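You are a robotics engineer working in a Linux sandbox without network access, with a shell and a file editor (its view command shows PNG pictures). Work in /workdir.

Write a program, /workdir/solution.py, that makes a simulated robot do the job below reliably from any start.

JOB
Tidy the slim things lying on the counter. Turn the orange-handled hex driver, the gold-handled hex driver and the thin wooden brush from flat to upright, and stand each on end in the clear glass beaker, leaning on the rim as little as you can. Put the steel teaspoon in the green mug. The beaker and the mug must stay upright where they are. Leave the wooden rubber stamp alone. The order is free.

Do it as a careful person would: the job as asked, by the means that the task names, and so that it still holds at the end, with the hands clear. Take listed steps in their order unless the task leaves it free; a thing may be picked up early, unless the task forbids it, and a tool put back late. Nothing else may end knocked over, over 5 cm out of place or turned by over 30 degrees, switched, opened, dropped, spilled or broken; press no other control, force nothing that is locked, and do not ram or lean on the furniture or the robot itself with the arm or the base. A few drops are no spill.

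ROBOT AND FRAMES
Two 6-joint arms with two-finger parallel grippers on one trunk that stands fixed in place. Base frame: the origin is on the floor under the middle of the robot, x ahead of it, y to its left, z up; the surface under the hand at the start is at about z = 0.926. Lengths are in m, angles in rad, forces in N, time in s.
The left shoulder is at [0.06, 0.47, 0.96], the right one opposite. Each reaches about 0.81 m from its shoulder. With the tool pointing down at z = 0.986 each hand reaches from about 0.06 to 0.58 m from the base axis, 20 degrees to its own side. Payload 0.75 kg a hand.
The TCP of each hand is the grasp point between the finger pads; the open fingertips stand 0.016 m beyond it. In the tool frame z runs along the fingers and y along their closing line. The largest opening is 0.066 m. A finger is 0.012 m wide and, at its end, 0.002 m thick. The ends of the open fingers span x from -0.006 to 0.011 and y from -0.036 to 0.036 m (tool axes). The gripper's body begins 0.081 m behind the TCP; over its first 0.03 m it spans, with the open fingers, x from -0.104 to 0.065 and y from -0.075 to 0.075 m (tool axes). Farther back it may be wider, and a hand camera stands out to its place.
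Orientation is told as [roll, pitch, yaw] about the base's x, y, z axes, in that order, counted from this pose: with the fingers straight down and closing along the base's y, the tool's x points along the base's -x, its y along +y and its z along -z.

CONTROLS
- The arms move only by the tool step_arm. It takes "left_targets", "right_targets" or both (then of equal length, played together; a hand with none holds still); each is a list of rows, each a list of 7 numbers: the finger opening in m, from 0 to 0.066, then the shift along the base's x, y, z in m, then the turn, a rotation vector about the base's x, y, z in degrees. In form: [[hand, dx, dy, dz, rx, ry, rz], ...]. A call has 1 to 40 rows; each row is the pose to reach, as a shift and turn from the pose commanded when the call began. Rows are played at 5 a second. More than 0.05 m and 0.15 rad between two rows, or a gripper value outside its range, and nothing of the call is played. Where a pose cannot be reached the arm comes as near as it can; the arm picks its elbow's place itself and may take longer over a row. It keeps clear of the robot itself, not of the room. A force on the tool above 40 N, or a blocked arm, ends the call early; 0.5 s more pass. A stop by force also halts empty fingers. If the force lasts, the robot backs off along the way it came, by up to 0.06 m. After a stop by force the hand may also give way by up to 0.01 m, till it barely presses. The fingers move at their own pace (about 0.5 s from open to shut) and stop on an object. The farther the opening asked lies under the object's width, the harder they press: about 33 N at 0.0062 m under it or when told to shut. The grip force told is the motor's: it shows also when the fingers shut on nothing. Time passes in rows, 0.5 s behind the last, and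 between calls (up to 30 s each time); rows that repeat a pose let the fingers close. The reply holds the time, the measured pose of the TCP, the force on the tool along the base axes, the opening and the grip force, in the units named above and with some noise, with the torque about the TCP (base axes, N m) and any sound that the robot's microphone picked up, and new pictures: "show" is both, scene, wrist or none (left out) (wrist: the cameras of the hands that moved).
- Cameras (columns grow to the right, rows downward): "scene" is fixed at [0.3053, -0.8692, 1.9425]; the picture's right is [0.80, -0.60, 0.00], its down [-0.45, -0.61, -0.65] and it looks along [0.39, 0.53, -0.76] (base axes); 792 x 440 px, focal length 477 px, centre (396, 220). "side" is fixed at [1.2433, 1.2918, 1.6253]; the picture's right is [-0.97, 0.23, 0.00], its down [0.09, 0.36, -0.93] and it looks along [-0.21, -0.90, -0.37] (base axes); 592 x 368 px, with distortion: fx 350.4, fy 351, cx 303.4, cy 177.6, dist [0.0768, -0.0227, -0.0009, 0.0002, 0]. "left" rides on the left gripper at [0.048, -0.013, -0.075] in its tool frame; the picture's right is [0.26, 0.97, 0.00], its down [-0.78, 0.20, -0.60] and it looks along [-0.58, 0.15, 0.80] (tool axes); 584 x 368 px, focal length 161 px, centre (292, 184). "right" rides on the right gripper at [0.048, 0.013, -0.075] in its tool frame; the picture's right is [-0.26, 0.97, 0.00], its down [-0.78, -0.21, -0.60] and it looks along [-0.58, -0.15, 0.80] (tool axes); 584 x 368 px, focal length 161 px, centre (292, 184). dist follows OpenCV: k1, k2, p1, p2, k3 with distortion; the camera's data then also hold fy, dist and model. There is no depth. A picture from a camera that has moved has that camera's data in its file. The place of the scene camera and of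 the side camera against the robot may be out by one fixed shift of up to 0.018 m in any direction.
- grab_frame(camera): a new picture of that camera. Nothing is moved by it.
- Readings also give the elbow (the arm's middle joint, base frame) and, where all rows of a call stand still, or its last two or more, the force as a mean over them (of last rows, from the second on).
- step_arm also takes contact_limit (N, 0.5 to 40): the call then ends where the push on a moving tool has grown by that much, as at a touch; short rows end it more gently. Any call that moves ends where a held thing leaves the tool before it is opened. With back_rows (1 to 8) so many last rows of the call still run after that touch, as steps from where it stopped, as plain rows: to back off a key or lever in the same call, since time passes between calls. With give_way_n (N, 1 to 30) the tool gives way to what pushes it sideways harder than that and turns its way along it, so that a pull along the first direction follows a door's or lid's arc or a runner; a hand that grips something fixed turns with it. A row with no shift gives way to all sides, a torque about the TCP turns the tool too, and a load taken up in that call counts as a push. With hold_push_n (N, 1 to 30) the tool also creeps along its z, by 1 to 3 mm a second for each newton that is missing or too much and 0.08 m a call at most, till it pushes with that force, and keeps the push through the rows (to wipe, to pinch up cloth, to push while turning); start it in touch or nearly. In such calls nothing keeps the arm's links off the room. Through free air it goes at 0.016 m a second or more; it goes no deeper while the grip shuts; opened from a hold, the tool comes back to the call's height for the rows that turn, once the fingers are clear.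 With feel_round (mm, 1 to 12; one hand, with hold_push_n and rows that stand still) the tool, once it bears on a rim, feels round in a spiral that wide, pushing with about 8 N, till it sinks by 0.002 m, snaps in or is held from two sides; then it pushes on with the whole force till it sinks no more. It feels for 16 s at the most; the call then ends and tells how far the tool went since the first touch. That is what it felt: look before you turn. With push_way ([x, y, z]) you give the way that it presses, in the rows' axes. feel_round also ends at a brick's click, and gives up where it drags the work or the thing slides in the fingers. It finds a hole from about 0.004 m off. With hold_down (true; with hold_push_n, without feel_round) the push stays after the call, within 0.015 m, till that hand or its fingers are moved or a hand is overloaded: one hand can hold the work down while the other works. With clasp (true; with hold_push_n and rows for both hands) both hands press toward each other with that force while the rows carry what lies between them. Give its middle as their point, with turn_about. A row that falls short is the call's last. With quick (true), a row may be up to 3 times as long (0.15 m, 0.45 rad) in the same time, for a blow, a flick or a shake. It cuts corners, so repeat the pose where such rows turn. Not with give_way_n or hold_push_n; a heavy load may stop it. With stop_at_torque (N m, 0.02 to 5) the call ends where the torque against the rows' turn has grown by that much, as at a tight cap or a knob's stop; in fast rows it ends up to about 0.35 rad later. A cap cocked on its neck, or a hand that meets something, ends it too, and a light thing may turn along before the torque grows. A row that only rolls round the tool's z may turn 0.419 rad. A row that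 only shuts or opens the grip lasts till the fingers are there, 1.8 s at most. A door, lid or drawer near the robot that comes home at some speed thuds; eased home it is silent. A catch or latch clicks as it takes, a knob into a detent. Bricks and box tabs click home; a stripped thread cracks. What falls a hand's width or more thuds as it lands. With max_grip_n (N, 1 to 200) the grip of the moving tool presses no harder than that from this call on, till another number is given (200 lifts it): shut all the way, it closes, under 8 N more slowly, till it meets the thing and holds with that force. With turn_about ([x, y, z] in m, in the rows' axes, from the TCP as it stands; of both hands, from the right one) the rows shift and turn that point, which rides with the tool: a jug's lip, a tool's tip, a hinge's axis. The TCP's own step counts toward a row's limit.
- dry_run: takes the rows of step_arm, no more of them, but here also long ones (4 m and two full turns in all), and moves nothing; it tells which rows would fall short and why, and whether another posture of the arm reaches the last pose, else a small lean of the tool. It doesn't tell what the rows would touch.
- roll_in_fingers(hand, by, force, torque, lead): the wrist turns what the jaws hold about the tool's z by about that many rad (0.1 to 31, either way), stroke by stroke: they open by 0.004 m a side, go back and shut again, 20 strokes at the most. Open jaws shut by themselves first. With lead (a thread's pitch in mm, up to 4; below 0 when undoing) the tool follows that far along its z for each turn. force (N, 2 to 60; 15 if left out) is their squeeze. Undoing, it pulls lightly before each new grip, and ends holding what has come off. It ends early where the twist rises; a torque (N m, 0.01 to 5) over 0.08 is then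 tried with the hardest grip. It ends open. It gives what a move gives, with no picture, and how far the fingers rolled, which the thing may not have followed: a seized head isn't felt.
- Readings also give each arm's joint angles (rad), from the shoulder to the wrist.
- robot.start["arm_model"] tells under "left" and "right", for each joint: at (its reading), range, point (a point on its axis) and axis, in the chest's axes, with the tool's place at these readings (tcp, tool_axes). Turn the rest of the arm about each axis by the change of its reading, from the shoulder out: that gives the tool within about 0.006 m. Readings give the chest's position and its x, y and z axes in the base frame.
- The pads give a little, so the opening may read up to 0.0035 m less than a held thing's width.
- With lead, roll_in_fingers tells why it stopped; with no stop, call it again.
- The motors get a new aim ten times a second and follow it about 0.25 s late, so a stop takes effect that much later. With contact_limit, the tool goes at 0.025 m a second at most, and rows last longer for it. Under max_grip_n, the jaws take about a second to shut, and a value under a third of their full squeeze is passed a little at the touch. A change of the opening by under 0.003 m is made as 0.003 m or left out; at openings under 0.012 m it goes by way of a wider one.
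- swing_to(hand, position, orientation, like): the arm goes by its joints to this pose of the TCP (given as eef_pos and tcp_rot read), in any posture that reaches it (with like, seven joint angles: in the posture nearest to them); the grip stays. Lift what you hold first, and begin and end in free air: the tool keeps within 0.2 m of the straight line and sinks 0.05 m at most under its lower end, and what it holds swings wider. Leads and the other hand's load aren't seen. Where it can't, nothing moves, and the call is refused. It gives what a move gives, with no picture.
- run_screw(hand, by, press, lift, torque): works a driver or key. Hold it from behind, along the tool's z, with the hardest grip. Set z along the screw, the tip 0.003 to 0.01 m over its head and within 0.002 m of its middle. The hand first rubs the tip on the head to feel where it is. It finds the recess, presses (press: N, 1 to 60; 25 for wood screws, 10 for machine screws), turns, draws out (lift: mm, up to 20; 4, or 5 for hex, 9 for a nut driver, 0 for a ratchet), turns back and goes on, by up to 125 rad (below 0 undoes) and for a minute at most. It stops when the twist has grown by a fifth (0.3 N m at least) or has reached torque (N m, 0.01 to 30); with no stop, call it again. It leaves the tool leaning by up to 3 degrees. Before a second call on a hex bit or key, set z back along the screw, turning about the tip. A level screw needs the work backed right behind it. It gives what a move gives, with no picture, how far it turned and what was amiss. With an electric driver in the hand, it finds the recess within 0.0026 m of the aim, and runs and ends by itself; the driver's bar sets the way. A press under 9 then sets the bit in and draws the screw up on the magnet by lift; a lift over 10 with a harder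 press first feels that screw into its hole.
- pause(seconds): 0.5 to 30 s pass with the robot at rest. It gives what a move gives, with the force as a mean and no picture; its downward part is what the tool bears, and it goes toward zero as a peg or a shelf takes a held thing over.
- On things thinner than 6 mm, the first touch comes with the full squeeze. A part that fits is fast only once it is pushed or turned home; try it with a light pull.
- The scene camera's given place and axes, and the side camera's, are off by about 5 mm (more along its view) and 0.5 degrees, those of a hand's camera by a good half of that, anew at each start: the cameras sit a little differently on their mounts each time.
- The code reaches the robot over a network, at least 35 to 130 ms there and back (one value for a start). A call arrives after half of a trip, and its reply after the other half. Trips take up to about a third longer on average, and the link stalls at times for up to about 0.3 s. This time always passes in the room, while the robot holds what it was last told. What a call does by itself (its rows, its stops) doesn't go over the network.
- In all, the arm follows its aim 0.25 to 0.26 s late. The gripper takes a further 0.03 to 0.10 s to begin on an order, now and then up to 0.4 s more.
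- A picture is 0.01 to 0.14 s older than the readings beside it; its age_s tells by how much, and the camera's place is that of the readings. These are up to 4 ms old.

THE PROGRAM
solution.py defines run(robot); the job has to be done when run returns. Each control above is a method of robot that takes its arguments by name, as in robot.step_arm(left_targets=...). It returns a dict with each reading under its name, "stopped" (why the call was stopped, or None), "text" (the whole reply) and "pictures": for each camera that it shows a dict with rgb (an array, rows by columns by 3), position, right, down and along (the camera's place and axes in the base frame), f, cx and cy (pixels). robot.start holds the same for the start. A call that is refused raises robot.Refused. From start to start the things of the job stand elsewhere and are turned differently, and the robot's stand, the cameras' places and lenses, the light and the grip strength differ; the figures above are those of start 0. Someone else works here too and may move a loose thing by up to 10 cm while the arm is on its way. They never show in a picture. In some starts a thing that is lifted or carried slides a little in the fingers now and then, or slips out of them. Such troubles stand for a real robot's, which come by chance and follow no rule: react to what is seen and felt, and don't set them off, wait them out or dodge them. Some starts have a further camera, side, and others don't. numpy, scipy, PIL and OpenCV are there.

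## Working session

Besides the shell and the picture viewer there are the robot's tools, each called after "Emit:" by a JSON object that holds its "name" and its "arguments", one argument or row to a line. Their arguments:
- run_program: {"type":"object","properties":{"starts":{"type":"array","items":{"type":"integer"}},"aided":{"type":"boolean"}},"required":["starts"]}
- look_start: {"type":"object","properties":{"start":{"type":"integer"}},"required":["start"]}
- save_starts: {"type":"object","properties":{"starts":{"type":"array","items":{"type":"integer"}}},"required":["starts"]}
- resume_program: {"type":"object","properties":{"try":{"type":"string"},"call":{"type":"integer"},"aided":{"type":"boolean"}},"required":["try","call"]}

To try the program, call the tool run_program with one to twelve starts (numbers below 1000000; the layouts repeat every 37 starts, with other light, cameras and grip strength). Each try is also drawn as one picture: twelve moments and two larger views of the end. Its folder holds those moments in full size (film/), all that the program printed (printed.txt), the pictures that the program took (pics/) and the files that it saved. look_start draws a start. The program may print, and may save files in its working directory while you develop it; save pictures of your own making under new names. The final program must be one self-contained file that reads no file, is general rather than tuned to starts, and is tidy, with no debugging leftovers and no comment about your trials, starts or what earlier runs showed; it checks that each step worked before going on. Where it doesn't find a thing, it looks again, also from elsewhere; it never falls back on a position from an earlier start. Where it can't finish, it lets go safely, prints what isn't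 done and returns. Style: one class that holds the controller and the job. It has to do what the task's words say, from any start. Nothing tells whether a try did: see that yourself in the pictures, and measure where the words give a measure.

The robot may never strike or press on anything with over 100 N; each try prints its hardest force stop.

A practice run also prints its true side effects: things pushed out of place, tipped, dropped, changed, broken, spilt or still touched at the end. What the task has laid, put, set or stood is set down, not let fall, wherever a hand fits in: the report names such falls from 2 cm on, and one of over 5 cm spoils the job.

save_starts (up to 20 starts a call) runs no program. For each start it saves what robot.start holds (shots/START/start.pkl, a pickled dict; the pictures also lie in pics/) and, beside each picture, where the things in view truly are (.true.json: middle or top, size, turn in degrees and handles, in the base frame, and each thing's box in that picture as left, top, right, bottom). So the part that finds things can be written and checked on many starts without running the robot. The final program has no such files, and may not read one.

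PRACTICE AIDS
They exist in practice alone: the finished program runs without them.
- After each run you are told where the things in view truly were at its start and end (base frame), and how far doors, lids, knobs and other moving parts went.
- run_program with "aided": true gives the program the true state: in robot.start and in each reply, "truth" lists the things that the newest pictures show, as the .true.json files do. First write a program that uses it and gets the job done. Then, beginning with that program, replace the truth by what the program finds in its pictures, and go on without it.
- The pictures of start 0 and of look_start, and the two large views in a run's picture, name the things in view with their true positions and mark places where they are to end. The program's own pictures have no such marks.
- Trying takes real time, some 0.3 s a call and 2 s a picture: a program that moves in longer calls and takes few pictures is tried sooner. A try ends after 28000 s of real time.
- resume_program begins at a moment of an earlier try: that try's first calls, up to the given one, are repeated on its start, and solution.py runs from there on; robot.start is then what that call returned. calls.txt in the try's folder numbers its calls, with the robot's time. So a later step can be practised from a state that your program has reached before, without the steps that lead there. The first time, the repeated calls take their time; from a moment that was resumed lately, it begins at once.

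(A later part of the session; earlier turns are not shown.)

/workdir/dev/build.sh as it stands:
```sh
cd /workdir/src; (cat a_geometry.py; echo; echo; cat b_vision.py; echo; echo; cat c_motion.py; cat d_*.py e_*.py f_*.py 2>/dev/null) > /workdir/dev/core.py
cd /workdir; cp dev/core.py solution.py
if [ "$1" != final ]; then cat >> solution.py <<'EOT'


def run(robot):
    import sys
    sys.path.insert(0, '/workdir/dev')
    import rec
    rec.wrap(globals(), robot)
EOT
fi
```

```bash
cd /workdir && cat src/a_geometry.py src/d_look.py
```

```text
"""Stand two hex drivers and a brush upright in a beaker and put a teaspoon in a mug.

The arms first look the counter over and calibrate their own joint errors on what they see.
Each slim thing is then pinched near its upper end, turned upright, measured in the fingers
with the other hand's camera and set down on its flat end, so that it stands by itself.
What lies awkwardly is first raked nearer or laid down where a hand can take it better,
and a rod that has come to lean on the rim is lifted out and stood anew.
A setback is a RuntimeError; after one the hands are freed and lost things are looked for.
"""
from itertools import groupby
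from types import SimpleNamespace as Record

import cv2
import numpy as np
from scipy.spatial import Delaunay
from scipy.spatial.transform import Rotation

X, Y, Z = np.eye(3)
COUNTER = 0.926
OTHER = {'left': 'right', 'right': 'left'}

# The part of the counter that is worked on, as lowest and highest x and y, and its middle.
BOUNDS = np.array([[0.24, -0.86], [0.9, 0.67]])
CENTRE = np.array([0.55, -0.05, COUNTER])

# The arm: lengths, the crank in the upper arm, and the part of each joint's range that is used.
SHOULDER = {'left': np.array([0.06, 0.47, 0.96]), 'right': np.array([0.06, -0.47, 0.96])}
JOINT_SIGN = {'left': np.array([-1, 1, 1, -1, 1, -1]), 'right': np.ones(6)}
UPPER_ARM, FOREARM, WRIST_TO_TCP, CRANK = 0.30585, 0.300, 0.19974, 0.19595
JOINT_LOW = np.array([-1.7, -0.85, 0.40, -2.90, 0.22, -2.90])
JOINT_HIGH = np.array([1.7, 1.20, 2.55, 2.90, 2.12, 2.90])
STRETCHED_ELBOW = 0.88
REST = np.array([0.0, -0.5, 1.6, 0.0, 1.5, 0.0])
TOOL_DOWN = np.diag([-1.0, 1.0, -1.0])

# How far an arm may be from its readings: throughout, and from one posture to the next.
ARM_DOUBT = np.r_[np.radians([0.8, 1.2, 1.2, 1.5, 3, 3]), [0.009] * 3, [0.0008] * 3, [0.007] * 3]
SLACK_DOUBT = np.radians([0.1, 0.15, 0.15, 0.2, 0.2, 0.2])

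# The hand in the tool frame. A finger's y counts from its pad; spheres are x, y, z, radius.
FINGERTIP = np.array([0.003, 0.0, 0.017])
FINGER_OUTLINE = np.array([[16.6, 25.1, -31.7], [7.6, 0.5, 17.9],
                           [-1.6, -0.1, 15.0], [-20.3, 5.5, -28.9]]) / 1000
FINGER_HULL = np.array([
    [[8, 0, 18], [8, 2, 18], [-2, 0, 17], [-2, 2, 17]],
    [[21, 0, -36], [18, 25, -32], [-21, 2, -32], [-16, 25, -34]],
    [[26, 3, -50], [26, 27, -50], [-21, 5, -56], [-21, 27, -56]],
    [[20, 8, -70], [20, 29, -70], [-21, 8, -70], [-21, 29, -70]]]) / 1000
FINGER_SPHERES = np.array([
    [3, 0.5, 13, 5], [2.5, 2, 5, 7.5], [2, 4, -5, 10.5],
    [1, 7, -18, 15], [1, 10, -36, 20], [2.5, 13, -58, 24]]) / 1000
PALM_SPHERES = np.array([
    [0, 56, -100, 27], [0, -56, -100, 27], [0, 22, -104, 32], [0, -22, -104, 32],
    [-50, 0, -105, 28], [-84, 0, -110, 34], [50, 0, -88, 26],
    [0, 0, -145, 42], [0, 0, -195, 42]]) / 1000
TIP_SPHERES = 6
SHUT, AJAR, OPEN, WIDE = 0.0, 0.013, 0.026, 0.066

STAND_OFF = 0.05      # from where close work begins
OVER_RIM = 0.016      # how high a load passes over a vessel's rim
SPOT_RADIUS = 0.0165  # how far from the beaker's middle the rods stand
EMPTY = 0.0009        # the opening under which shut fingers hold nothing
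LET_GO = 0.012        # how much the fingers open to let go
PRESS = 0.003         # how far below the beaker's floor a rod is aimed, to be sure that it stands
RAKE = 0.075          # how far the fingertips draw in what is out of reach
SHADOW = 0.007        # how far a shadow reaches around a thing
LARGEST_MOVE = 0.12   # how far from its place a thing is first looked for
NUDGE = 0.035         # how far a vessel is looked for while a load is in it
SAFE_X = 0.40         # from where on a falling thing does not bounce off the counter's front
CLEAR_VIEW = 0.65     # how much of a thing a view has to show to tell how it stands
GLASS_GAIN = 1.5      # how much paler colours are behind the beaker's wall
LEANING = 0.17        # the lean from which a rod is stood anew


# Geometry

def unit(vector):
    return vector / np.maximum(np.linalg.norm(vector, axis=-1, keepdims=True), 1e-12)


def dot(a, b):
    return np.sum(a * b, axis=-1)


def apply(matrix, vector):
    return (matrix @ np.asarray(vector)[..., None])[..., 0]


def transposed(matrix):
    return np.swapaxes(matrix, -1, -2)


def ramp(value, low, high):
    """0 at low, 1 at high, linear between them."""
    return np.clip((value - low) / (high - low), 0, 1)


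def turn(axis, angle):
    """Rotation matrices about unit axes; both arguments broadcast."""
    angle = np.asarray(angle, float)[..., None, None]
    skew = np.cross(np.eye(3), np.asarray(axis, float)[..., None, :])
    return np.eye(3) + np.sin(angle) * skew + (1 - np.cos(angle)) * (skew @ skew)


def twist(vector):
    """Rotation matrices of rotation vectors."""
    return turn(unit(vector), np.linalg.norm(vector, axis=-1))


def rotation_vector(matrix):
    return Rotation.from_matrix(matrix).as_rotvec()


def level(angle):
    """Horizontal unit vectors with these headings."""
    return np.stack([np.cos(angle), np.sin(angle), np.zeros_like(angle)], axis=-1)


def heading(vector):
    return np.arctan2(vector[..., 1], vector[..., 0])


def combinations(*options):
    """One flat array for each list of options, together holding every combination."""
    return [grid.ravel() for grid in np.meshgrid(*options, indexing='ij')]


def frame(origin, axes):
    """Homogeneous poses from origins and axes."""
    pose = np.zeros(np.broadcast_shapes(origin.shape[:-1], axes.shape[:-2]) + (4, 4))
    pose[..., :3, :3], pose[..., :3, 3], pose[..., 3, 3] = axes, origin, 1
    return pose


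def placed(pose, points):
    """A thing's own points in the frame that its pose is given in."""
    return points @ transposed(pose[..., :3, :3]) + pose[..., None, :3, 3]


def shifted(pose, shift):
    return frame(shift, np.eye(3)) @ pose


def nudged(pose, change, pivot):
    """A pose shifted along and turned about its own axes, at a pivot on its x axis."""
    axes = twist(change[..., 3:])
    return pose @ frame(change[..., :3] + pivot * (X - axes[..., 0]), axes)


def drawn_back(tool, distance):
    return tool @ frame(-distance * Z, np.eye(3))


def lifted(tool):
    """Where a tool goes to take what it has pinched off the counter."""
    return shifted(drawn_back(tool, 0.02), 0.025 * Z)


# The arms' joints

def forward(hand, joints):
    """TCP, tool axes, elbow and wrist for joint angles of any batch shape."""
    q = np.moveaxis(joints, -1, 0)
    base = turn(Z, q[0])
    elbow = SHOULDER[hand] + UPPER_ARM * (base @ turn(Y, q[1] + CRANK))[..., 2]
    forearm = base @ turn(Y, q[1] + q[2])
    wrist = elbow + FOREARM * forearm[..., 2]
    axes = forearm @ turn(Z, q[3]) @ turn(Y, q[4]) @ turn(Z, q[5])
    return wrist + WRIST_TO_TCP * axes[..., 2], axes, elbow, wrist


def inverse(hand, tcp, axes):
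    """Joint angles with the elbow up and the wrist bent forward; out of reach, it is straight."""
    wrist = tcp - WRIST_TO_TCP * axes[..., 2] - SHOULDER[hand]
    cosine = (dot(wrist, wrist) - UPPER_ARM ** 2 - FOREARM ** 2) / (2 * UPPER_ARM * FOREARM)
    bend = np.arccos(np.clip(cosine, -1, 1))
    swing = heading(wrist)
    lean = (np.arctan2(np.hypot(wrist[..., 0], wrist[..., 1]), wrist[..., 2])
            - np.arctan2(FOREARM * np.sin(bend), UPPER_ARM + FOREARM * np.cos(bend)))
    rest = transposed(turn(Z, swing) @ turn(Y, lean + bend)) @ axes
    return np.stack([swing, lean - CRANK, bend + CRANK, heading(rest[..., 2]),
                     np.arccos(np.clip(rest[..., 2, 2], -1, 1)),
                     np.arctan2(rest[..., 2, 1], -rest[..., 2, 0])], axis=-1)


def joint_room(joints):
    """The least angle left to a limit; rolled over, the hand's body limits the wrist's bend."""
    room = np.minimum(joints - JOINT_LOW, JOINT_HIGH - joints).min(axis=-1)
    bend_limit = JOINT_HIGH[4] - 0.17 * ramp(np.abs(joints[..., 5]), 1.0, 2.0)
    return np.minimum(room, bend_limit - joints[..., 4])


def overreached(joints):
    """Whether the arm is so stretched and low that its friction would read as a blow."""
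    return (joints[..., 1] > 0.78) & (joints[..., 2] < 0.64)


def friction_lag(joints):
    """How far each joint rests from its command after its angle has risen, and has fallen."""
    load = np.sin(joints[1] + CRANK)
    return (np.array([-2, -1.5 + 9.5 * load, -1, -2, -2, -3]) / 1000,
            np.array([2, 31 + 26 * load, 14, 3, 7, 3]) / 1000)


def resample(corners, step):
    """Joint angles along a polyline, about step apart, and their distance along it."""
    along = np.r_[0, np.cumsum(np.abs(np.diff(corners, axis=0)).max(axis=1) + 1e-9)]
    stations = np.linspace(0, along[-1], int(along[-1] / step) + 2)
    return np.stack([np.interp(stations, along, column) for column in corners.T], 1), stations

    # Seeing

    def snapshot(self, hand):
        """Take a picture with a hand's camera."""
        picture = self.robot.grab_frame(camera=hand)['pictures'][hand]
        joints, other = self.joints(hand), OTHER[hand]
        tcp, axes = forward(hand, joints)[:2]
        given = self.given_camera(picture)
        mount = Record(eye=axes.T @ (given.eye - tcp), axes=axes.T @ given.axes,
                       focal=given.focal, centre=given.centre)
        view = Record(hand=hand, joints=joints, mount=mount, rgb=picture['rgb'], marks={},
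                      opening=self.width(hand),
                      other_arm=self.spheres(other, self.joints(other), self.width(other)))
        self.develop(view)
        return view

    def develop(self, view):
        """Work out a view's camera and its colour maps, which leave out the robot itself."""
        view.camera = self.camera(view.hand, view.joints, view.mount)
        hidden = self.finger_mask(view.hand, view.opening, 4) | self.outline(view, *view.other_arm)
        hidden[[0, -1]] = hidden[:, [0, -1]] = True
        pixels = np.argwhere(~hidden)[::7]
        ground = back_project(view.camera, pixels[:, ::-1], COUNTER)
        work = np.linalg.norm((ground[:, :2] - CENTRE[:2]) * [1.5, 1], axis=1)
        nearest = np.argsort(np.nan_to_num(work, nan=9))[:max((work < 0.4).sum(), 800)]
        view.maps = colour_maps(view.rgb, tuple(pixels[nearest].T), hidden)
        plain = (view.maps[WARM] < 0.08) & (view.maps[STEEL] < 0.6) & ~hidden
        share = [cv2.blur(mask.astype(np.float32), (61, 61)) for mask in (plain, ~hidden)]
        view.near_plain = share[0] > 0.35 * share[1]
        view.maps[:, hidden] = np.nan

    @staticmethod
    def outline(view, centres, radii):
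        """The pixels of a view that these spheres cover."""
        mask = np.zeros(view.rgb.shape[:2], np.uint8)
        for centre, radius in zip(centres, radii):
            sight = unit(centre - view.camera.eye)
            side = unit(np.cross(sight, view.camera.axes[:, 1]))
            pixels, depth = project(view.camera, centre + radius * (
                RING[:, :1] * side + RING[:, 1:2] * np.cross(sight, side)))
            if depth.min() > 0.01:
                cv2.fillConvexPoly(mask, cv2.convexHull(pixels.astype(np.int32)), 1)
        return mask > 0

    def unblocked(self, view, ignore, near=None):
        """The view without the other things, or without those that stand in front of a point.

        Their shadows could pass for the spoon, so they are left out as well where it is sought.
        The point is one near a vessel, where colours are heightened to make up for the glass.
        """
        (centres, radii), maps = self.covers(ignore), view.maps.copy()
        if near is None:
            radii = radii + SHADOW * ('spoon' in ignore)
        else:
            front = (centres - near)[:, :2] @ unit((view.camera.eye - near)[:2]) > -0.005
            front &= centres[:, 2] > COUNTER + 0.01
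            centres, radii = centres[front], radii[front]
            maps[:DARK] *= GLASS_GAIN
        maps[:, self.outline(view, centres, radii)] = np.nan
        return Record(**{**vars(view), 'maps': maps})

    def find_fingers(self, hand, views):
        """Tell from the open fingers in these views how far the camera is off its given place."""
        arm, shadows = self.arms[hand], []
        for view in views:
            light = cv2.GaussianBlur(view.rgb.astype(np.float32).mean(axis=2), (0, 0), 0.6)
            dark = 1 - np.minimum(light / np.percentile(light[:130], 75), 1.2)
            shadows.append(Record(camera=arm.mount, maps=dark[None].astype(np.float32)))
        pose = fit(shadows, finger_shape(arm.mount, views[0].opening), np.eye(4),
                   np.array([0.004, 0.004, 0.004, 0, 0, 0]), 0, (12, 6, 3, 2))[0]
        arm.shift = -pose[:3, 3]
        for view in views:
            self.develop(view)

    def match(self, thing, views, tolerance):
        """Mark a thing in those views that agree, within an angle, on where it is."""
        shape, slim, finds = thing.shape, thing.shape.length > 0, []
        radius = np.inf if thing.pose is None else 0.6 * tolerance
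        for view in views:
            view.marks.pop(thing.name, None)
            poses = candidates(view, shape, whereabouts(thing), radius)
            if thing.pose is not None:
                poses = np.r_[poses, [thing.pose]]
            if len(poses):
                loose = [0.004, 0.004, 0.03 * tolerance, 0, 0.3 * tolerance * slim, 0.05 * slim]
                pose, like, seen = climb([view], shape, poses, loose, shape.length / 2, self.random)
                if like > 0.5 and seen > 0.45:
                    finds.append((view, pose, like * seen))
        if not finds:
            return
        poses = np.array([pose for _, pose, _ in finds])
        eyes = np.array([view.camera.eye for view, _, _ in finds])
        anchor = shape.length / 2 * X + shape.seed[1][2] * Z
        rays = unit(placed(poses, anchor[None])[:, 0] - eyes)
        points = eyes + rays * (COUNTER + shape.height + anchor[2] - eyes[:, 2:]) / rays[:, 2:]
        agree = dot(unit(points[:, None] - eyes), rays) > np.cos(tolerance)
        if slim:
            agree &= poses[:, :3, 0] @ poses[:, :3, 0].T > np.cos(0.1 + 2.5 * tolerance)
        best = np.argmax(agree @ [weight for _, _, weight in finds])
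        if agree[best].sum() < 2:
            return
        for (view, pose, _), agrees in zip(finds, agree[best]):
            if agrees:
                spread = [0.01, 0.01, 0.1 * tolerance, 0.3 * tolerance, tolerance, 0.1 * slim]
                view.marks[thing.name] = fit([view], shape, pose, spread, shape.length / 2)[1][0]
        angle = heading(poses[best, :3, 0])
        thing.pose = resting(shape, np.r_[(points[best] - anchor[0] * level(angle))[:2], angle])

    def adjust(self, views):
        """Fit both arms' errors and the places of the marked things to all marks at once."""
        things = [thing for thing in self.things.values()
                  if any(thing.name in view.marks for view in views)]
        if not things:
            raise RuntimeError('nothing is to be seen on the counter')
        places = np.array([[*thing.pose[:2, 3], heading(thing.pose[:3, 0])] for thing in things])
        first_slack = 30 + places.size
        freedom = [[1, 1, 1e-4 if thing.shape.round else 1] for thing in things]
        doubt = np.r_[ARM_DOUBT, ARM_DOUBT, np.ravel(freedom), np.tile(SLACK_DOUBT, len(views))]
        expected = np.r_[np.zeros(30), places.ravel(), np.zeros(6 * len(views))]
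        values = np.r_[self.arms['left'].error, self.arms['right'].error, expected[30:]]
        steps = 1e-5 * np.eye(19, 18, -1)
        for scale in (30, 15, 8, 4, 2, 1, 1, 1, 1):
            normal, gradient = np.diag(doubt ** -2.0), (values - expected) / doubt ** 2
            for number, view in enumerate(views):
                arm = 15 * (view.hand == 'right') + np.arange(15)
                slack = first_slack + 6 * number + np.arange(6)
                camera = self.camera(view.hand, view.joints + values[slack], view.mount,
                                     values[arm] + steps[:, None, :15])
                for index, thing in enumerate(things):
                    marks = view.marks.get(thing.name, np.zeros((0, 8)))
                    place = 30 + 3 * index + np.arange(3)
                    poses = resting(thing.shape, values[place] + steps[:, 15:])
                    residual = misfit(camera, placed(poses, marks[:, :3]), marks)
                    slope = (residual[1:] - residual[0]) / 1e-5
                    slope, columns = np.r_[slope, slope[:6]], np.r_[arm, place, slack]
                    weighted = 0.5 * slope * trust(residual[0] / scale)
                    normal[np.ix_(columns, columns)] += weighted @ slope.T
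                    gradient[columns] += weighted @ residual[0]
            values -= np.linalg.solve(normal, gradient)
        self.arms['left'].error, self.arms['right'].error = values[:15], values[15:30]
        for thing, place in zip(things, values[30:first_slack].reshape(-1, 3)):
            thing.pose = resting(thing.shape, place)
        for view, slack in zip(views, values[first_slack:].reshape(-1, 6)):
            view.camera = self.camera(view.hand, view.joints + slack, view.mount)

    def calibrate(self, views, tolerances):
        """Match and adjust in turn, with ever tighter tolerances."""
        for tolerance in tolerances:
            for name in RODS + ('beaker',) * (tolerance < 0.1):
                self.match(self.things[name], views, tolerance)
            self.adjust(views)

    def locate(self, thing, views, radius):
        """Look for a thing on the counter, within a radius of its last place; whether it shows."""
        shape, slim = thing.shape, thing.shape.length > 0
        views = [self.unblocked(view, [thing.name]) for view in views]

        def suggest():
            best = []
            for view in views if radius else ():
                poses = candidates(view, shape, whereabouts(thing), radius)
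                moves = placed(poses, shape.length / 2 * X[None])[:, 0] - whereabouts(thing)
                poses = poses[np.linalg.norm(moves[:, :2], axis=1) < radius]
                if len(poses):
                    order = np.argsort(-evidence(*likeness([view], shape, poses)))
                    best.extend(poses[order[:400 // len(views)]])
            return np.array(best)

        spread = np.array([0.003, 0.003, 0, 0, 0, 0.04 if slim else 0.3 * (not shape.round)])
        pose, like = identify(views, shape, thing.pose if thing.state == at_rest(shape) else None,
                              suggest, spread, shape.length / 2, shape.loyalty, self.random)
        if not like:
            return False
        if thing.name == 'mug':
            pose = self.with_handle(thing, pose[:3, 3], views)
        self.settle(thing, pose)
        return True

    def with_handle(self, mug, place, views):
        """The mug's pose at this place, turned to where green shows beside its body."""
        angles = np.linspace(0, 2 * np.pi, 48, endpoint=False)
        former = 0 if mug.pose is None else heading(mug.pose[:3, 0])
        poses = frame(place, turn(Z, former + angles))
        score = 1.0 * (angles == 0)
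        for view in views:
            body = self.outline(view, place + mug.shape.cover[:3, :3], [0.046] * 3)
            green = np.where(body, np.nan, view.maps[GREEN]) - 0.3
            score += np.nansum(look_up(green, *project(view.camera, placed(poses, MUG_HANDLE)),
                                       np.nan), axis=1)
        return poses[np.argmax(score)]

    def settle(self, thing, pose):
        """Note where a thing rests on the counter; what stands in it goes along."""
        for other in self.things.values():
            if other.state in ('standing', 'inside') and other.shape.vessel == thing.name:
                other.pose = shifted(other.pose, pose[:3, 3] - thing.pose[:3, 3])
        thing.pose, thing.state = pose, at_rest(thing.shape)

    def scan(self, hand, targets, weights, views, near):
        """Look at weighted points from a new side; those that were well seen lose weight."""
        earlier = np.array([view.joints for view in views if view.hand == hand] + [REST + 9])

        def sharpness(rays, seen):
            distance = np.linalg.norm(rays, axis=-1)
            steep = ramp(-rays[..., 2] / distance, 0.3, 0.7)
            return seen * np.minimum(1, near / distance) ** 2 * steep

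        def merit(joints, rays, seen):
            apart = (joints[:, None] - earlier) * [2, 1.5, 1.5, 1, 1.5, 0.6]
            novelty = np.minimum(np.linalg.norm(apart, axis=-1).min(axis=1), 2)
            return sharpness(rays, seen) @ weights / weights.sum() * (
                (0.2 + novelty) if near < 0.35 else (1 + 0.2 * novelty))

        self.travel(hand, self.viewpoint(hand, targets, merit, border=20))
        views.append(self.snapshot(hand))
        camera = views[-1].camera
        seen = np.isfinite(look_up(views[-1].maps[DARK], *project(camera, targets), np.nan))
        return weights * (1 - 0.6 * sharpness(targets - camera.eye, seen))

    def survey(self):
        """Look the counter over, calibrate both arms on what lies there and find everything."""
        views, weights = [], np.ones(len(WORK_AREA))
        for hand in OTHER:
            self.rest(hand)
        for hand in OTHER:
            for _ in range(3):
                weights = self.scan(hand, WORK_AREA, weights, views, 0.4)
            self.find_fingers(hand, views[-3:])
            self.rest(hand)
        self.calibrate(views, [0.17])
        for name in ('mug', 'beaker', 'spoon'):
            self.locate(self.things[name], views, np.inf)
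        places = np.array([middle(thing) for thing in self.things.values()
                           if thing.pose is not None and thing.name != 'mug'])
        targets = np.r_[places + 0.04 * X, places - 0.04 * X] if len(places) > 2 else WORK_AREA
        for hand in OTHER:
            for _ in range(4):
                self.scan(hand, targets, np.ones(len(targets)), views, 0.33)
            self.rest(hand)
        self.calibrate(views, [0.17, 0.06, 0.025])
        for thing in self.things.values():
            thing.state = 'lost'
        for name in ('mug', 'beaker', *RODS, 'stamp', 'spoon'):
            self.locate(self.things[name], views, np.inf)
        self.surveyed = True
```

```bash
cd /workdir && cat src/f_job.py
```

```text
    # Keeping track of things

    def is_gone(self, thing, views):
        """Whether close views show a thing's place on the counter, but not the thing."""
        close = [self.unblocked(view, [thing.name]) for view in views
                 if np.linalg.norm(view.camera.eye - middle(thing)) < 0.4]
        if not close:
            return False
        spread = np.array([0.002, 0.002, 0, 0, 0, 0.02])
        _, like, seen = climb(close, thing.shape, thing.pose[None], spread,
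                              thing.shape.length / 2, self.random)
        return like < 0.25 and seen > 0.7

    def refresh(self, views):
        """Check that the things in close view are where they were, and follow any that moved."""
        for thing in self.things.values():
            if thing.state == at_rest(thing.shape) and self.is_gone(thing, views):
                if not self.locate(thing, views, LARGEST_MOVE):
                    thing.state = 'lost'

    def confirm(self, hand, thing, radius=LARGEST_MOVE):
        """Look at a lying thing under a hand, and check that it is still there."""
        expected, views = thing.pose, [self.snapshot(hand)]
        if not self.locate(thing, views, radius) or displacement(thing, expected) > 0.02:
            thing.state = 'lost'
            raise RuntimeError('it is not where it was')
        return views

    def search(self, thing):
        """Look for a lost thing on the counter from ever new sides, first around its last place.

        Two views have to show enough of it at the same place; otherwise it is missing.
        """
        def around(centre, radius):
            return 0.02 + np.exp(-dot(*[(WORK_AREA - centre)[:, :2]] * 2) / radius ** 2)

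        last, views, sightings = thing.pose, [], []
        targets, enough = WORK_AREA + thing.shape.seed[1][2] * Z, 0.45 if thing.shape.round else 0.7
        weights = around(whereabouts(thing), 0.15)
        for look in range(8):
            aim = WORK_AREA[np.argmax(weights)]
            hand = min(OTHER, key=lambda hand: np.linalg.norm(aim - SHOULDER[hand]))
            self.rest(OTHER[hand])
            weights = self.scan(hand, targets, weights, views, 0.25)
            if self.locate(thing, views[-1:], np.inf if last is None else 0.15 + 0.05 * look):
                if likeness(views[-1:], thing.shape, thing.pose)[1] > enough:
                    if any(displacement(thing, sighting) < 0.02 for sighting in sightings):
                        return
                    sightings.append(thing.pose)
                    weights = around(middle(thing), 0.1)
                self.settle(thing, last)
                thing.state = 'lost'
        thing.state = 'missing'

    def clear_view(self, hand, rod, anew):
        """A view of a rod in the beaker; the hand goes to a new side if its place is hidden."""
        beaker, other = self.things['beaker'], OTHER[hand]
        if not anew:
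            view = self.snapshot(hand)
            seen = likeness([self.unblocked(view, [rod.name], middle(beaker))], rod.shape, rod.pose)
            distance = np.linalg.norm(view.camera.eye - middle(beaker))
            if seen[1] > CLEAR_VIEW and distance < beaker.shape.sight:
                return view
        sight = middle(beaker) - self.camera(other, self.joints(other)).eye
        self.watch(hand, rod, rod.pose[None], unit(np.cross(Z, sight)))
        return self.snapshot(hand)

    def review(self, rod):
        """Look into the beaker with both hands, again if need be; whether a rod stands there."""
        return any(self.inspect(rod, [self.clear_view(hand, rod, anew) for hand in OTHER])
                   for anew in (False, True, True))

    def measure(self, hand, views):
        """Find how the load sits in the fingers; its likeness if it is seen there.

        To be taken as slid or tipped, it has to show much better so in the first, sideways view.
        """
        load, tool = self.arms[hand].load, frame(*self.tool(hand))
        thing, expected, pivot = load.thing, tool @ load.held, load.pinch.along
        views = [self.unblocked(view, [thing.name], expected[:3, 3]) for view in views]
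        inside = self.over_vessel(thing) and expected[2, 3] < COUNTER + RIM_HEIGHT / 2
        spread = np.array([0.004, 0.001, 0.002, 0, 0.015 if inside else 0.05, 0.015])

        def suggest():
            slides = self.random.normal(0, [0.012, 0.001, 0.002, 0, 0.25, 0.015], (1500, 6))
            poses = nudged(expected, slides * np.linspace(0, 1, 1500)[:, None], pivot)
            like, seen = likeness(views[:1], thing.shape, poses)
            return poses[(like > max(0.5, 1.2 * like[:200].max())) & (seen > CLEAR_VIEW)]

        pose, like = identify(views, thing.shape, expected, suggest, spread, pivot,
                              thing.shape.loyalty, self.random)
        thing.pose = pose if like else expected
        load.held = np.linalg.inv(tool) @ thing.pose
        return like

    def inspect(self, thing, views):
        """Find how a rod stands in its vessel; whether it shows, with no view against it."""
        shape, vessel = thing.shape, self.things[thing.shape.vessel]
        views = [self.unblocked(view, [thing.name], middle(vessel)) for view in views]

        def suggest(count=4000):
            feet, tops = (radius * np.sqrt(self.random.random((count, 1)))
                          * level(self.random.uniform(0, 2 * np.pi, count))
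                          for radius in (0.025, 0.035))
            axis = unit(tops - feet + (RIM_HEIGHT - vessel.shape.floor) * Z)
            poses = self.upright(thing, feet, self.random.uniform(0, 2 * np.pi, count))
            tilts = turn(unit(np.cross(Z, axis)), np.arccos(axis[:, 2]))
            return frame(poses[:, :3, 3], tilts @ poses[:, :3, :3])

        spread = np.array([0.0005, 0.002, 0.002, 0, 0.03, 0.03])
        pose, like = identify(views, shape, thing.pose, suggest, spread, shape.length / 3, 1.4,
                              self.random)
        verdicts = [likeness([view], shape, pose) for view in views]
        if not like or any(shown < 0.3 and seen > 0.45 for shown, seen in verdicts):
            return False
        thing.pose, thing.state = pose, 'standing'
        return True

    # Handling things

    def move_tool(self, hand, tool, **manner):
        self.glide(hand, tool[:3, 3], tool[:3, :3], **manner)

    def approach(self, hand, tool):
        """Travel to a tool pose, which is the way out again of the close work that follows."""
        joints = self.solve(hand, tool[:3, 3], tool[:3, :3])
        self.arms[hand].tried.append(joints)
        self.travel(hand, joints)
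        self.arms[hand].exit = tool

    def withdraw(self, hand):
        """Leave close work for free air; empty fingers open a little first."""
        arm = self.arms[hand]
        if arm.exit is not None:
            if not arm.load and arm.opening == SHUT:
                self.grip(hand, max(self.width(hand) + LET_GO, AJAR))
            self.move_tool(hand, arm.exit, step=0.006)
            arm.exit = None

    def take(self, hand, thing, pinch, way_out):
        """Shut the fingers on a thing, check that they have it, and lift it."""
        arm = self.arms[hand]
        self.grip(hand, SHUT)
        if not pinch.width / 4 < self.width(hand) < pinch.width + 0.004:
            raise RuntimeError('the fingers missed it')
        arm.load = Record(thing=thing, pinch=pinch, held=pinch.held, width=self.width(hand))
        thing.state, arm.exit = 'held', way_out
        self.withdraw(hand)

    def pick(self, hand, thing, pinch):
        """Pinch a lying thing, looking again on the way down, and lift it."""
        self.grip(hand, max(pinch.opening, OPEN))
        self.approach(hand, drawn_back(thing.pose @ pinch.tool, STAND_OFF))
        self.refresh(self.confirm(hand, thing))
        self.move_tool(hand, drawn_back(thing.pose @ pinch.tool, 0.02), settle=True)
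        self.confirm(hand, thing, 0)
        tool, thing.origin = thing.pose @ pinch.tool, thing.pose
        self.grip(hand, pinch.opening)
        self.move_tool(hand, drawn_back(tool, 0.004), settle=True)
        self.glide(hand, tool[:3, 3] - 0.003 * Z, tool[:3, :3], step=0.003, settle=True)
        self.take(hand, thing, pinch, lifted(tool))
        self.leave_edge(hand)

    def leave_edge(self, hand):
        """Bring a load away from the counter's edge before it is raised, as far as it can go."""
        tcp, axes = self.tool(hand)
        lack = SAFE_X - self.load_spheres(hand, self.joints(hand))[0][:, 0].min()
        ways = tcp + np.linspace(0, max(lack, 0) * (X + np.outer([0, -0.5, 0.5, -1, 1], Y)), 9)
        joints = self.solve(hand, ways, axes)
        gap, room = self.free_room(hand, joints), joint_room(joints)
        free = ((gap > min(gap[0, 0] - 0.003, 0.02)) & (room > min(room[0, 0] - 0.01, 0.05))
                & (joints[..., 2] > min(joints[0, 0, 2] - 0.01, STRETCHED_ELBOW)))
        steps = np.cumprod(free, axis=0).sum(axis=0) - 1
        if lack * steps.max() / 8 > 0.01:
            self.glide(hand, ways[steps.max(), np.argmax(steps)], step=0.015)

    def rake(self, thing):
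        """Draw a thing that is beyond a pinch's reach nearer with the fingertips, if possible."""
        stroke = min((self.stroke(hand, thing) for hand in OTHER), key=lambda stroke: stroke.cost)
        hand, (above, down, drawn) = stroke.hand, stroke.tools
        if stroke.cost == np.inf or np.linalg.norm(middle(thing) - SHOULDER[hand]) < 0.62:
            return False
        self.rest(OTHER[hand])
        self.grip(hand, AJAR)
        self.approach(hand, drawn_back(above, STAND_OFF))
        self.refresh(self.confirm(hand, thing))
        thing.state = 'lost'
        self.move_tool(hand, above)
        self.move_tool(hand, down, step=0.004, settle=True)
        self.arms[hand].exit = lifted(drawn)
        self.move_tool(hand, drawn, step=0.004)
        thing.pose = shifted(thing.pose, (drawn - down)[:3, 3] * [0.5, 0.5, 0])
        self.withdraw(hand)
        return True

    def let_go(self, hand, state):
        """Open the fingers a little and draw them back."""
        self.ease(hand)
        arm, tool = self.arms[hand], frame(*self.tool(hand))
        arm.load.thing.pose, arm.load.thing.state = tool @ arm.load.held, state
        arm.load, arm.exit = None, drawn_back(tool, STAND_OFF)
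        self.withdraw(hand)

    def lay(self, hand):
        """Lay the load on the counter where it can best be taken on, or else where it was.

        If it has tipped in the fingers, the hand comes in higher and the counter turns it back.
        """
        load = self.arms[hand].load
        thing, berths = load.thing, np.r_[self.berths(load.thing), [load.thing.origin]]
        tools, costs = self.laying(hand, thing, load.pinch, berths)
        if self.things[thing.shape.vessel].state == 'standing':
            costs += np.minimum(self.onward_costs(thing, berths), 50)
        best = np.argmin(costs) if costs.min() < np.inf else -1
        bulk = placed(berths[best], thing.shape.bulk[:, :3]), thing.shape.bulk[:, 3]
        needed = min(self.gaps(*bulk).min() - 0.003, 0.008)
        lowest = placed(tools[best] @ load.held, thing.shape.bulk[:, :3])[:, 2].min()
        self.approach(hand, shifted(lifted(tools[best]), max(COUNTER - lowest, 0) * Z))
        self.refresh([self.snapshot(hand)])
        if self.gaps(*bulk).min() < needed:
            raise RuntimeError('its place is taken')
        self.move_tool(hand, drawn_back(tools[best], 0.01), settle=True)
        self.move_tool(hand, tools[best], step=0.003, settle=True)
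        self.let_go(hand, 'lying')
        thing.pose = berths[best]
        self.confirm(hand, thing)

    def watch(self, hand, thing, poses, across):
        """Aim a hand's camera anew at a vessel and at a slim thing's poses on its way into it.

        Nothing is to hide the last pose. The camera had best look along the way across,
        in which the other hand sees the least.
        """
        vessel = self.things[thing.shape.vessel]
        wall = np.concatenate([middle(vessel) + height * Z + RIM_RADIUS * RING[::3]
                               for height in vessel.shape.hoops])
        sleeve = placed(poses[-1:], SLEEVE).reshape(-1, 3)
        rods = placed(poses, np.outer([0.005, 0.04, 0.08, 0.15], X)).reshape(-1, 3)

        def merit(joints, rays, seen):
            sight = rays[:, :len(wall)].mean(axis=1)
            distance, sight = np.linalg.norm(sight, axis=-1), unit(sight)
            novelty = ramp(np.abs(joints - self.joints(hand)).max(axis=1), 0, 0.5)
            near = np.minimum(1, 0.22 / distance) * ramp(distance, 0.12, 0.2)
            aimed = (0.5 + np.abs(sight @ across)) * ramp(-sight[:, 2], 0.25, 0.6)
            return seen.mean(axis=1) ** 4 * near * aimed * novelty

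        self.travel(hand, self.viewpoint(hand, np.r_[wall, sleeve, rods], merit,
                                         [vessel.name, thing.name], 25, len(wall) + len(sleeve)))

    def follow_vessel(self, vessel, views, radius):
        """Look for a vessel around its place, unless the first view is far; whether it shows."""
        if np.linalg.norm(views[0].camera.eye - middle(vessel)) > vessel.shape.sight:
            return False
        if any(self.locate(vessel, views[:count], radius) for count in range(len(views), 0, -1)):
            return True
        if self.is_gone(vessel, views[:1]):
            vessel.state = 'lost'
            raise RuntimeError(f'the {vessel.name} is not where it was')
        return False

    def look_in(self, hand, radius):
        """See the load and its vessel with both hands' cameras; whether each of them shows.

        What does not show is taken to be as it was. The spoon mirrors what is around it,
        so it is only measured against the counter, and does not have to show.
        """
        load = self.arms[hand].load
        thing, vessel = load.thing, self.things[load.thing.shape.vessel]
        views = [self.snapshot(OTHER[hand]), self.snapshot(hand)]
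        found = self.follow_vessel(vessel, views, radius)
        if thing.name in RODS:
            return self.measure(hand, views) > 0, found
        thing.pose = frame(*self.tool(hand)) @ load.held
        if not self.over_vessel(thing):
            self.measure(hand, views[:1])
        return True, found

    def come_beside(self, hand):
        """Turn the load upright beside its vessel, in the other hand's view; give the way in.

        If the other hand does not see the vessel, the loaded hand goes and looks for itself.
        """
        arm, load, measured, found = self.arms[hand], self.arms[hand].load, False, False
        thing, vessel = load.thing, self.things[load.thing.shape.vessel]
        for _ in range(5):
            way = self.way_in(hand, thing, load.held, self.spot(thing, hand))
            if way.cost == np.inf:
                raise RuntimeError(f'no way into the {vessel.name}')
            joints = self.solve(hand, way.tools[:, :3, 3], way.tools[:, :3, :3])
            offset = np.linalg.norm(way.tools[0, :3, 3] - self.tool(hand)[0])
            if offset > 0.032 or np.abs(joints[0] - self.joints(hand)).max() > 0.4:
                self.travel(hand, joints[0])
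            elif measured and found:
                return way
            arm.booked = list(joints[[1, 3, 2]])
            self.watch(OTHER[hand], thing, way.tools[:3] @ load.held, way.tools[2, :3, 1])
            arm.booked = []
            measured, shows = self.look_in(hand, LARGEST_MOVE)
            found = found or shows
            if not found:
                self.watch(hand, thing, way.tools[:0], Z)
                found = self.follow_vessel(vessel, [self.snapshot(hand)], LARGEST_MOVE)
        raise RuntimeError(f'it does not show beside the {vessel.name}')

    def lower(self, hand, way, height):
        """Move the load to where it is upright at a height on its way in, and look at it there.

        Gives how far it is off, as a share of the tolerance.
        """
        arm, load = self.arms[hand], self.arms[hand].load
        thing, vessel = load.thing, self.things[load.thing.shape.vessel]
        spot = way.entry if height > 0.06 else way.spot
        tool = self.upright(thing, spot + height * Z, way.spin) @ np.linalg.inv(load.held)
        if self.clearance(hand, self.solve(hand, tool[:3, 3], tool[:3, :3]), load.width) < -0.004:
            raise RuntimeError('it has slid too far in the fingers')
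        outside = height > RIM_HEIGHT - vessel.shape.floor
        if outside:
            arm.exit = tool
        self.move_tool(hand, tool, step=0.006, settle=height > 0.01)
        self.look_in(hand, LARGEST_MOVE if outside else NUDGE)
        if np.linalg.norm(middle(vessel) - way.vessel_place) > 0.015:
            raise RuntimeError(f'the {vessel.name} has been moved')
        miss = thing.pose[:3, 3] - self.upright(thing, spot + max(height, 0) * Z, 0)[:3, 3]
        return max(np.linalg.norm(miss[:2]) / 0.0027, miss[2] / 0.006, lean(thing) / 0.028)

    def line_up(self, hand, way, height, slack=1.0):
        """Bring the load upright to a height on its way in, correcting by sight."""
        if not any(self.lower(hand, way, height) < slack * share for share in (1, 1.2, 1.5, 2)):
            raise RuntimeError('it cannot be lined up')

    def stand_rod(self, hand):
        """Set the held rod on its end in the beaker, let go and see how the rods stand."""
        rod, way = self.arms[hand].load.thing, self.come_beside(hand)
        self.line_up(hand, way, RIM_HEIGHT + OVER_RIM - SHAPES['beaker'].floor)
        self.lower(hand, way, 0.07)
        self.line_up(hand, way, 0.052)
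        for tolerance in (1.4, 1.8, np.inf):
            self.line_up(hand, way, 0.014)
            if self.lower(hand, way, -PRESS) < tolerance:
                break
        self.let_go(hand, 'standing')
        for other in sorted(map(self.things.get, RODS), key=lambda other: other is not rod):
            if other.state == 'standing':
                former = other.pose
                if not self.review(other):
                    other.state = 'lost'
                elif lean(other) < LEANING:
                    other.pose = former

    def straighten(self, rod):
        """Lift a rod that has come to lean out of the beaker and stand it anew, if possible."""
        plan = self.plan_lift(rod)
        if plan.cost == np.inf:
            return False
        hand, tools, pinched = plan.hand, plan.tools, plan.pinch.along * X[None]
        self.rest(OTHER[hand])
        self.grip(hand, OPEN)
        self.approach(hand, tools[1])
        self.arms[hand].booked = list(self.solve(hand, tools[::-1, :3, 3], tools[0, :3, :3]))
        self.watch(OTHER[hand], rod, rod.pose[None], tools[0, :3, 1])
        self.arms[hand].booked = []
        for distance, tolerance in ((0.025, 0.015), (0, 0.008)):
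            former, views = rod.pose, [self.snapshot(OTHER[hand]), self.snapshot(hand)]
            if not self.inspect(rod, views) or displacement(rod, former) > tolerance:
                raise RuntimeError('it does not lean as it seemed to')
            tools = shifted(tools, placed(rod.pose, pinched) - placed(former, pinched))
            self.move_tool(hand, drawn_back(tools[0], distance), settle=True)
        self.take(hand, rod, plan.pinch, tools[2])
        self.stand_rod(hand)
        return True

    def put_spoon(self, hand):
        """Lower the held spoon to the mug's floor, let go and see that the mug is around it."""
        spoon, way = self.arms[hand].load.thing, self.come_beside(hand)
        self.line_up(hand, way, RIM_HEIGHT + OVER_RIM - SHAPES['mug'].floor, slack=2.5)
        self.line_up(hand, way, 0.002, slack=3)
        self.let_go(hand, 'lost')
        self.locate(self.things['mug'], [self.snapshot(OTHER[hand])], LARGEST_MOVE)
        if self.over_vessel(spoon):
            spoon.state = 'inside'

    # The job

    def recover(self):
        """Get both hands free and in free air, and learn where everything is."""
        for hand, arm in self.arms.items():
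            arm.booked = []
            if self.has_slipped(hand):
                thing = arm.load.thing
                thing.pose, thing.state = frame(*self.tool(hand)) @ arm.load.held, 'lost'
                arm.load = None
            self.withdraw(hand)
            if arm.load:
                self.rest(OTHER[hand])
                self.lay(hand)
        if not self.surveyed:
            self.survey()
        for thing in sorted(self.things.values(), key=lambda thing: thing.shape.length):
            if thing.state == 'lost':
                if not (thing.name in RODS and self.over_vessel(thing) and self.review(thing)):
                    self.search(thing)
            if thing.state == at_rest(thing.shape):
                self.footprints.extend(tips(thing)[:, :2])

    def advance(self, thing):
        """Do the next step for a thing, or first for a rod that leans; whether there was one."""
        for rod in map(self.things.get, RODS):
            if rod.state == 'standing' and lean(rod) > LEANING and self.lifts_left:
                self.lifts_left -= 1
                if self.straighten(rod):
                    return True
        if thing.state != 'lying' or self.things[thing.shape.vessel].state != 'standing':
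            return False
        plan = self.plan(thing)
        if plan.cost == np.inf:
            return self.rake(thing)
        self.rest(OTHER[plan.hand])
        self.grip(OTHER[plan.hand], WIDE)
        self.pick(plan.hand, thing, plan.pinch)
        if plan.shift_first:
            self.lay(plan.hand)
        elif thing.name in RODS:
            self.stand_rod(plan.hand)
        else:
            self.put_spoon(plan.hand)
        return True

    def persist(self, label, step, *arguments):
        """Repeat a step while it has more to do, recovering from setbacks on the way."""
        for _ in range(8):
            try:
                self.recover()
                if not step(*arguments):
                    return
            except (RuntimeError, self.robot.Refused) as setback:
                print(f'{label}: {setback}')

    def finish(self):
        for hand in OTHER:
            self.rest(hand)

    def undone(self):
        return [thing for thing in map(self.things.get, ORDER)
                if thing.state not in ('standing', 'inside')]

    def doubt(self):
        """Have all that is missing looked for again, and what is left to do, with its vessel."""
        left = [name for thing in self.undone() for name in (thing.name, thing.shape.vessel)]
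        for thing in self.things.values():
            if thing.state == 'missing' or (thing.name in left and thing.state != 'held'):
                thing.state = 'lost'

    def work(self):
        """Do the job, going round again for what is left, and say what could not be done."""
        for rounds_left in (2, 1, 0):
            for name in ORDER:
                self.persist(name, self.advance, self.things[name])
            if rounds_left and self.undone():
                self.doubt()
        self.persist('at the end', self.finish)
        for thing in self.undone():
            print(f'Not done: the {thing.name} is {thing.state}, not in the {thing.shape.vessel}.')


def run(robot):
    Tidier(robot).work()
```

```bash
cd /workdir && sh dev/build.sh && python -c "import ast;ast.parse(open('solution.py').read())" && tail -8 solution.py && cp -r src src_030
```

```text
    Tidier(robot).work()


def run(robot):
    import sys
    sys.path.insert(0, '/workdir/dev')
    import rec
    rec.wrap(globals(), robot)
```

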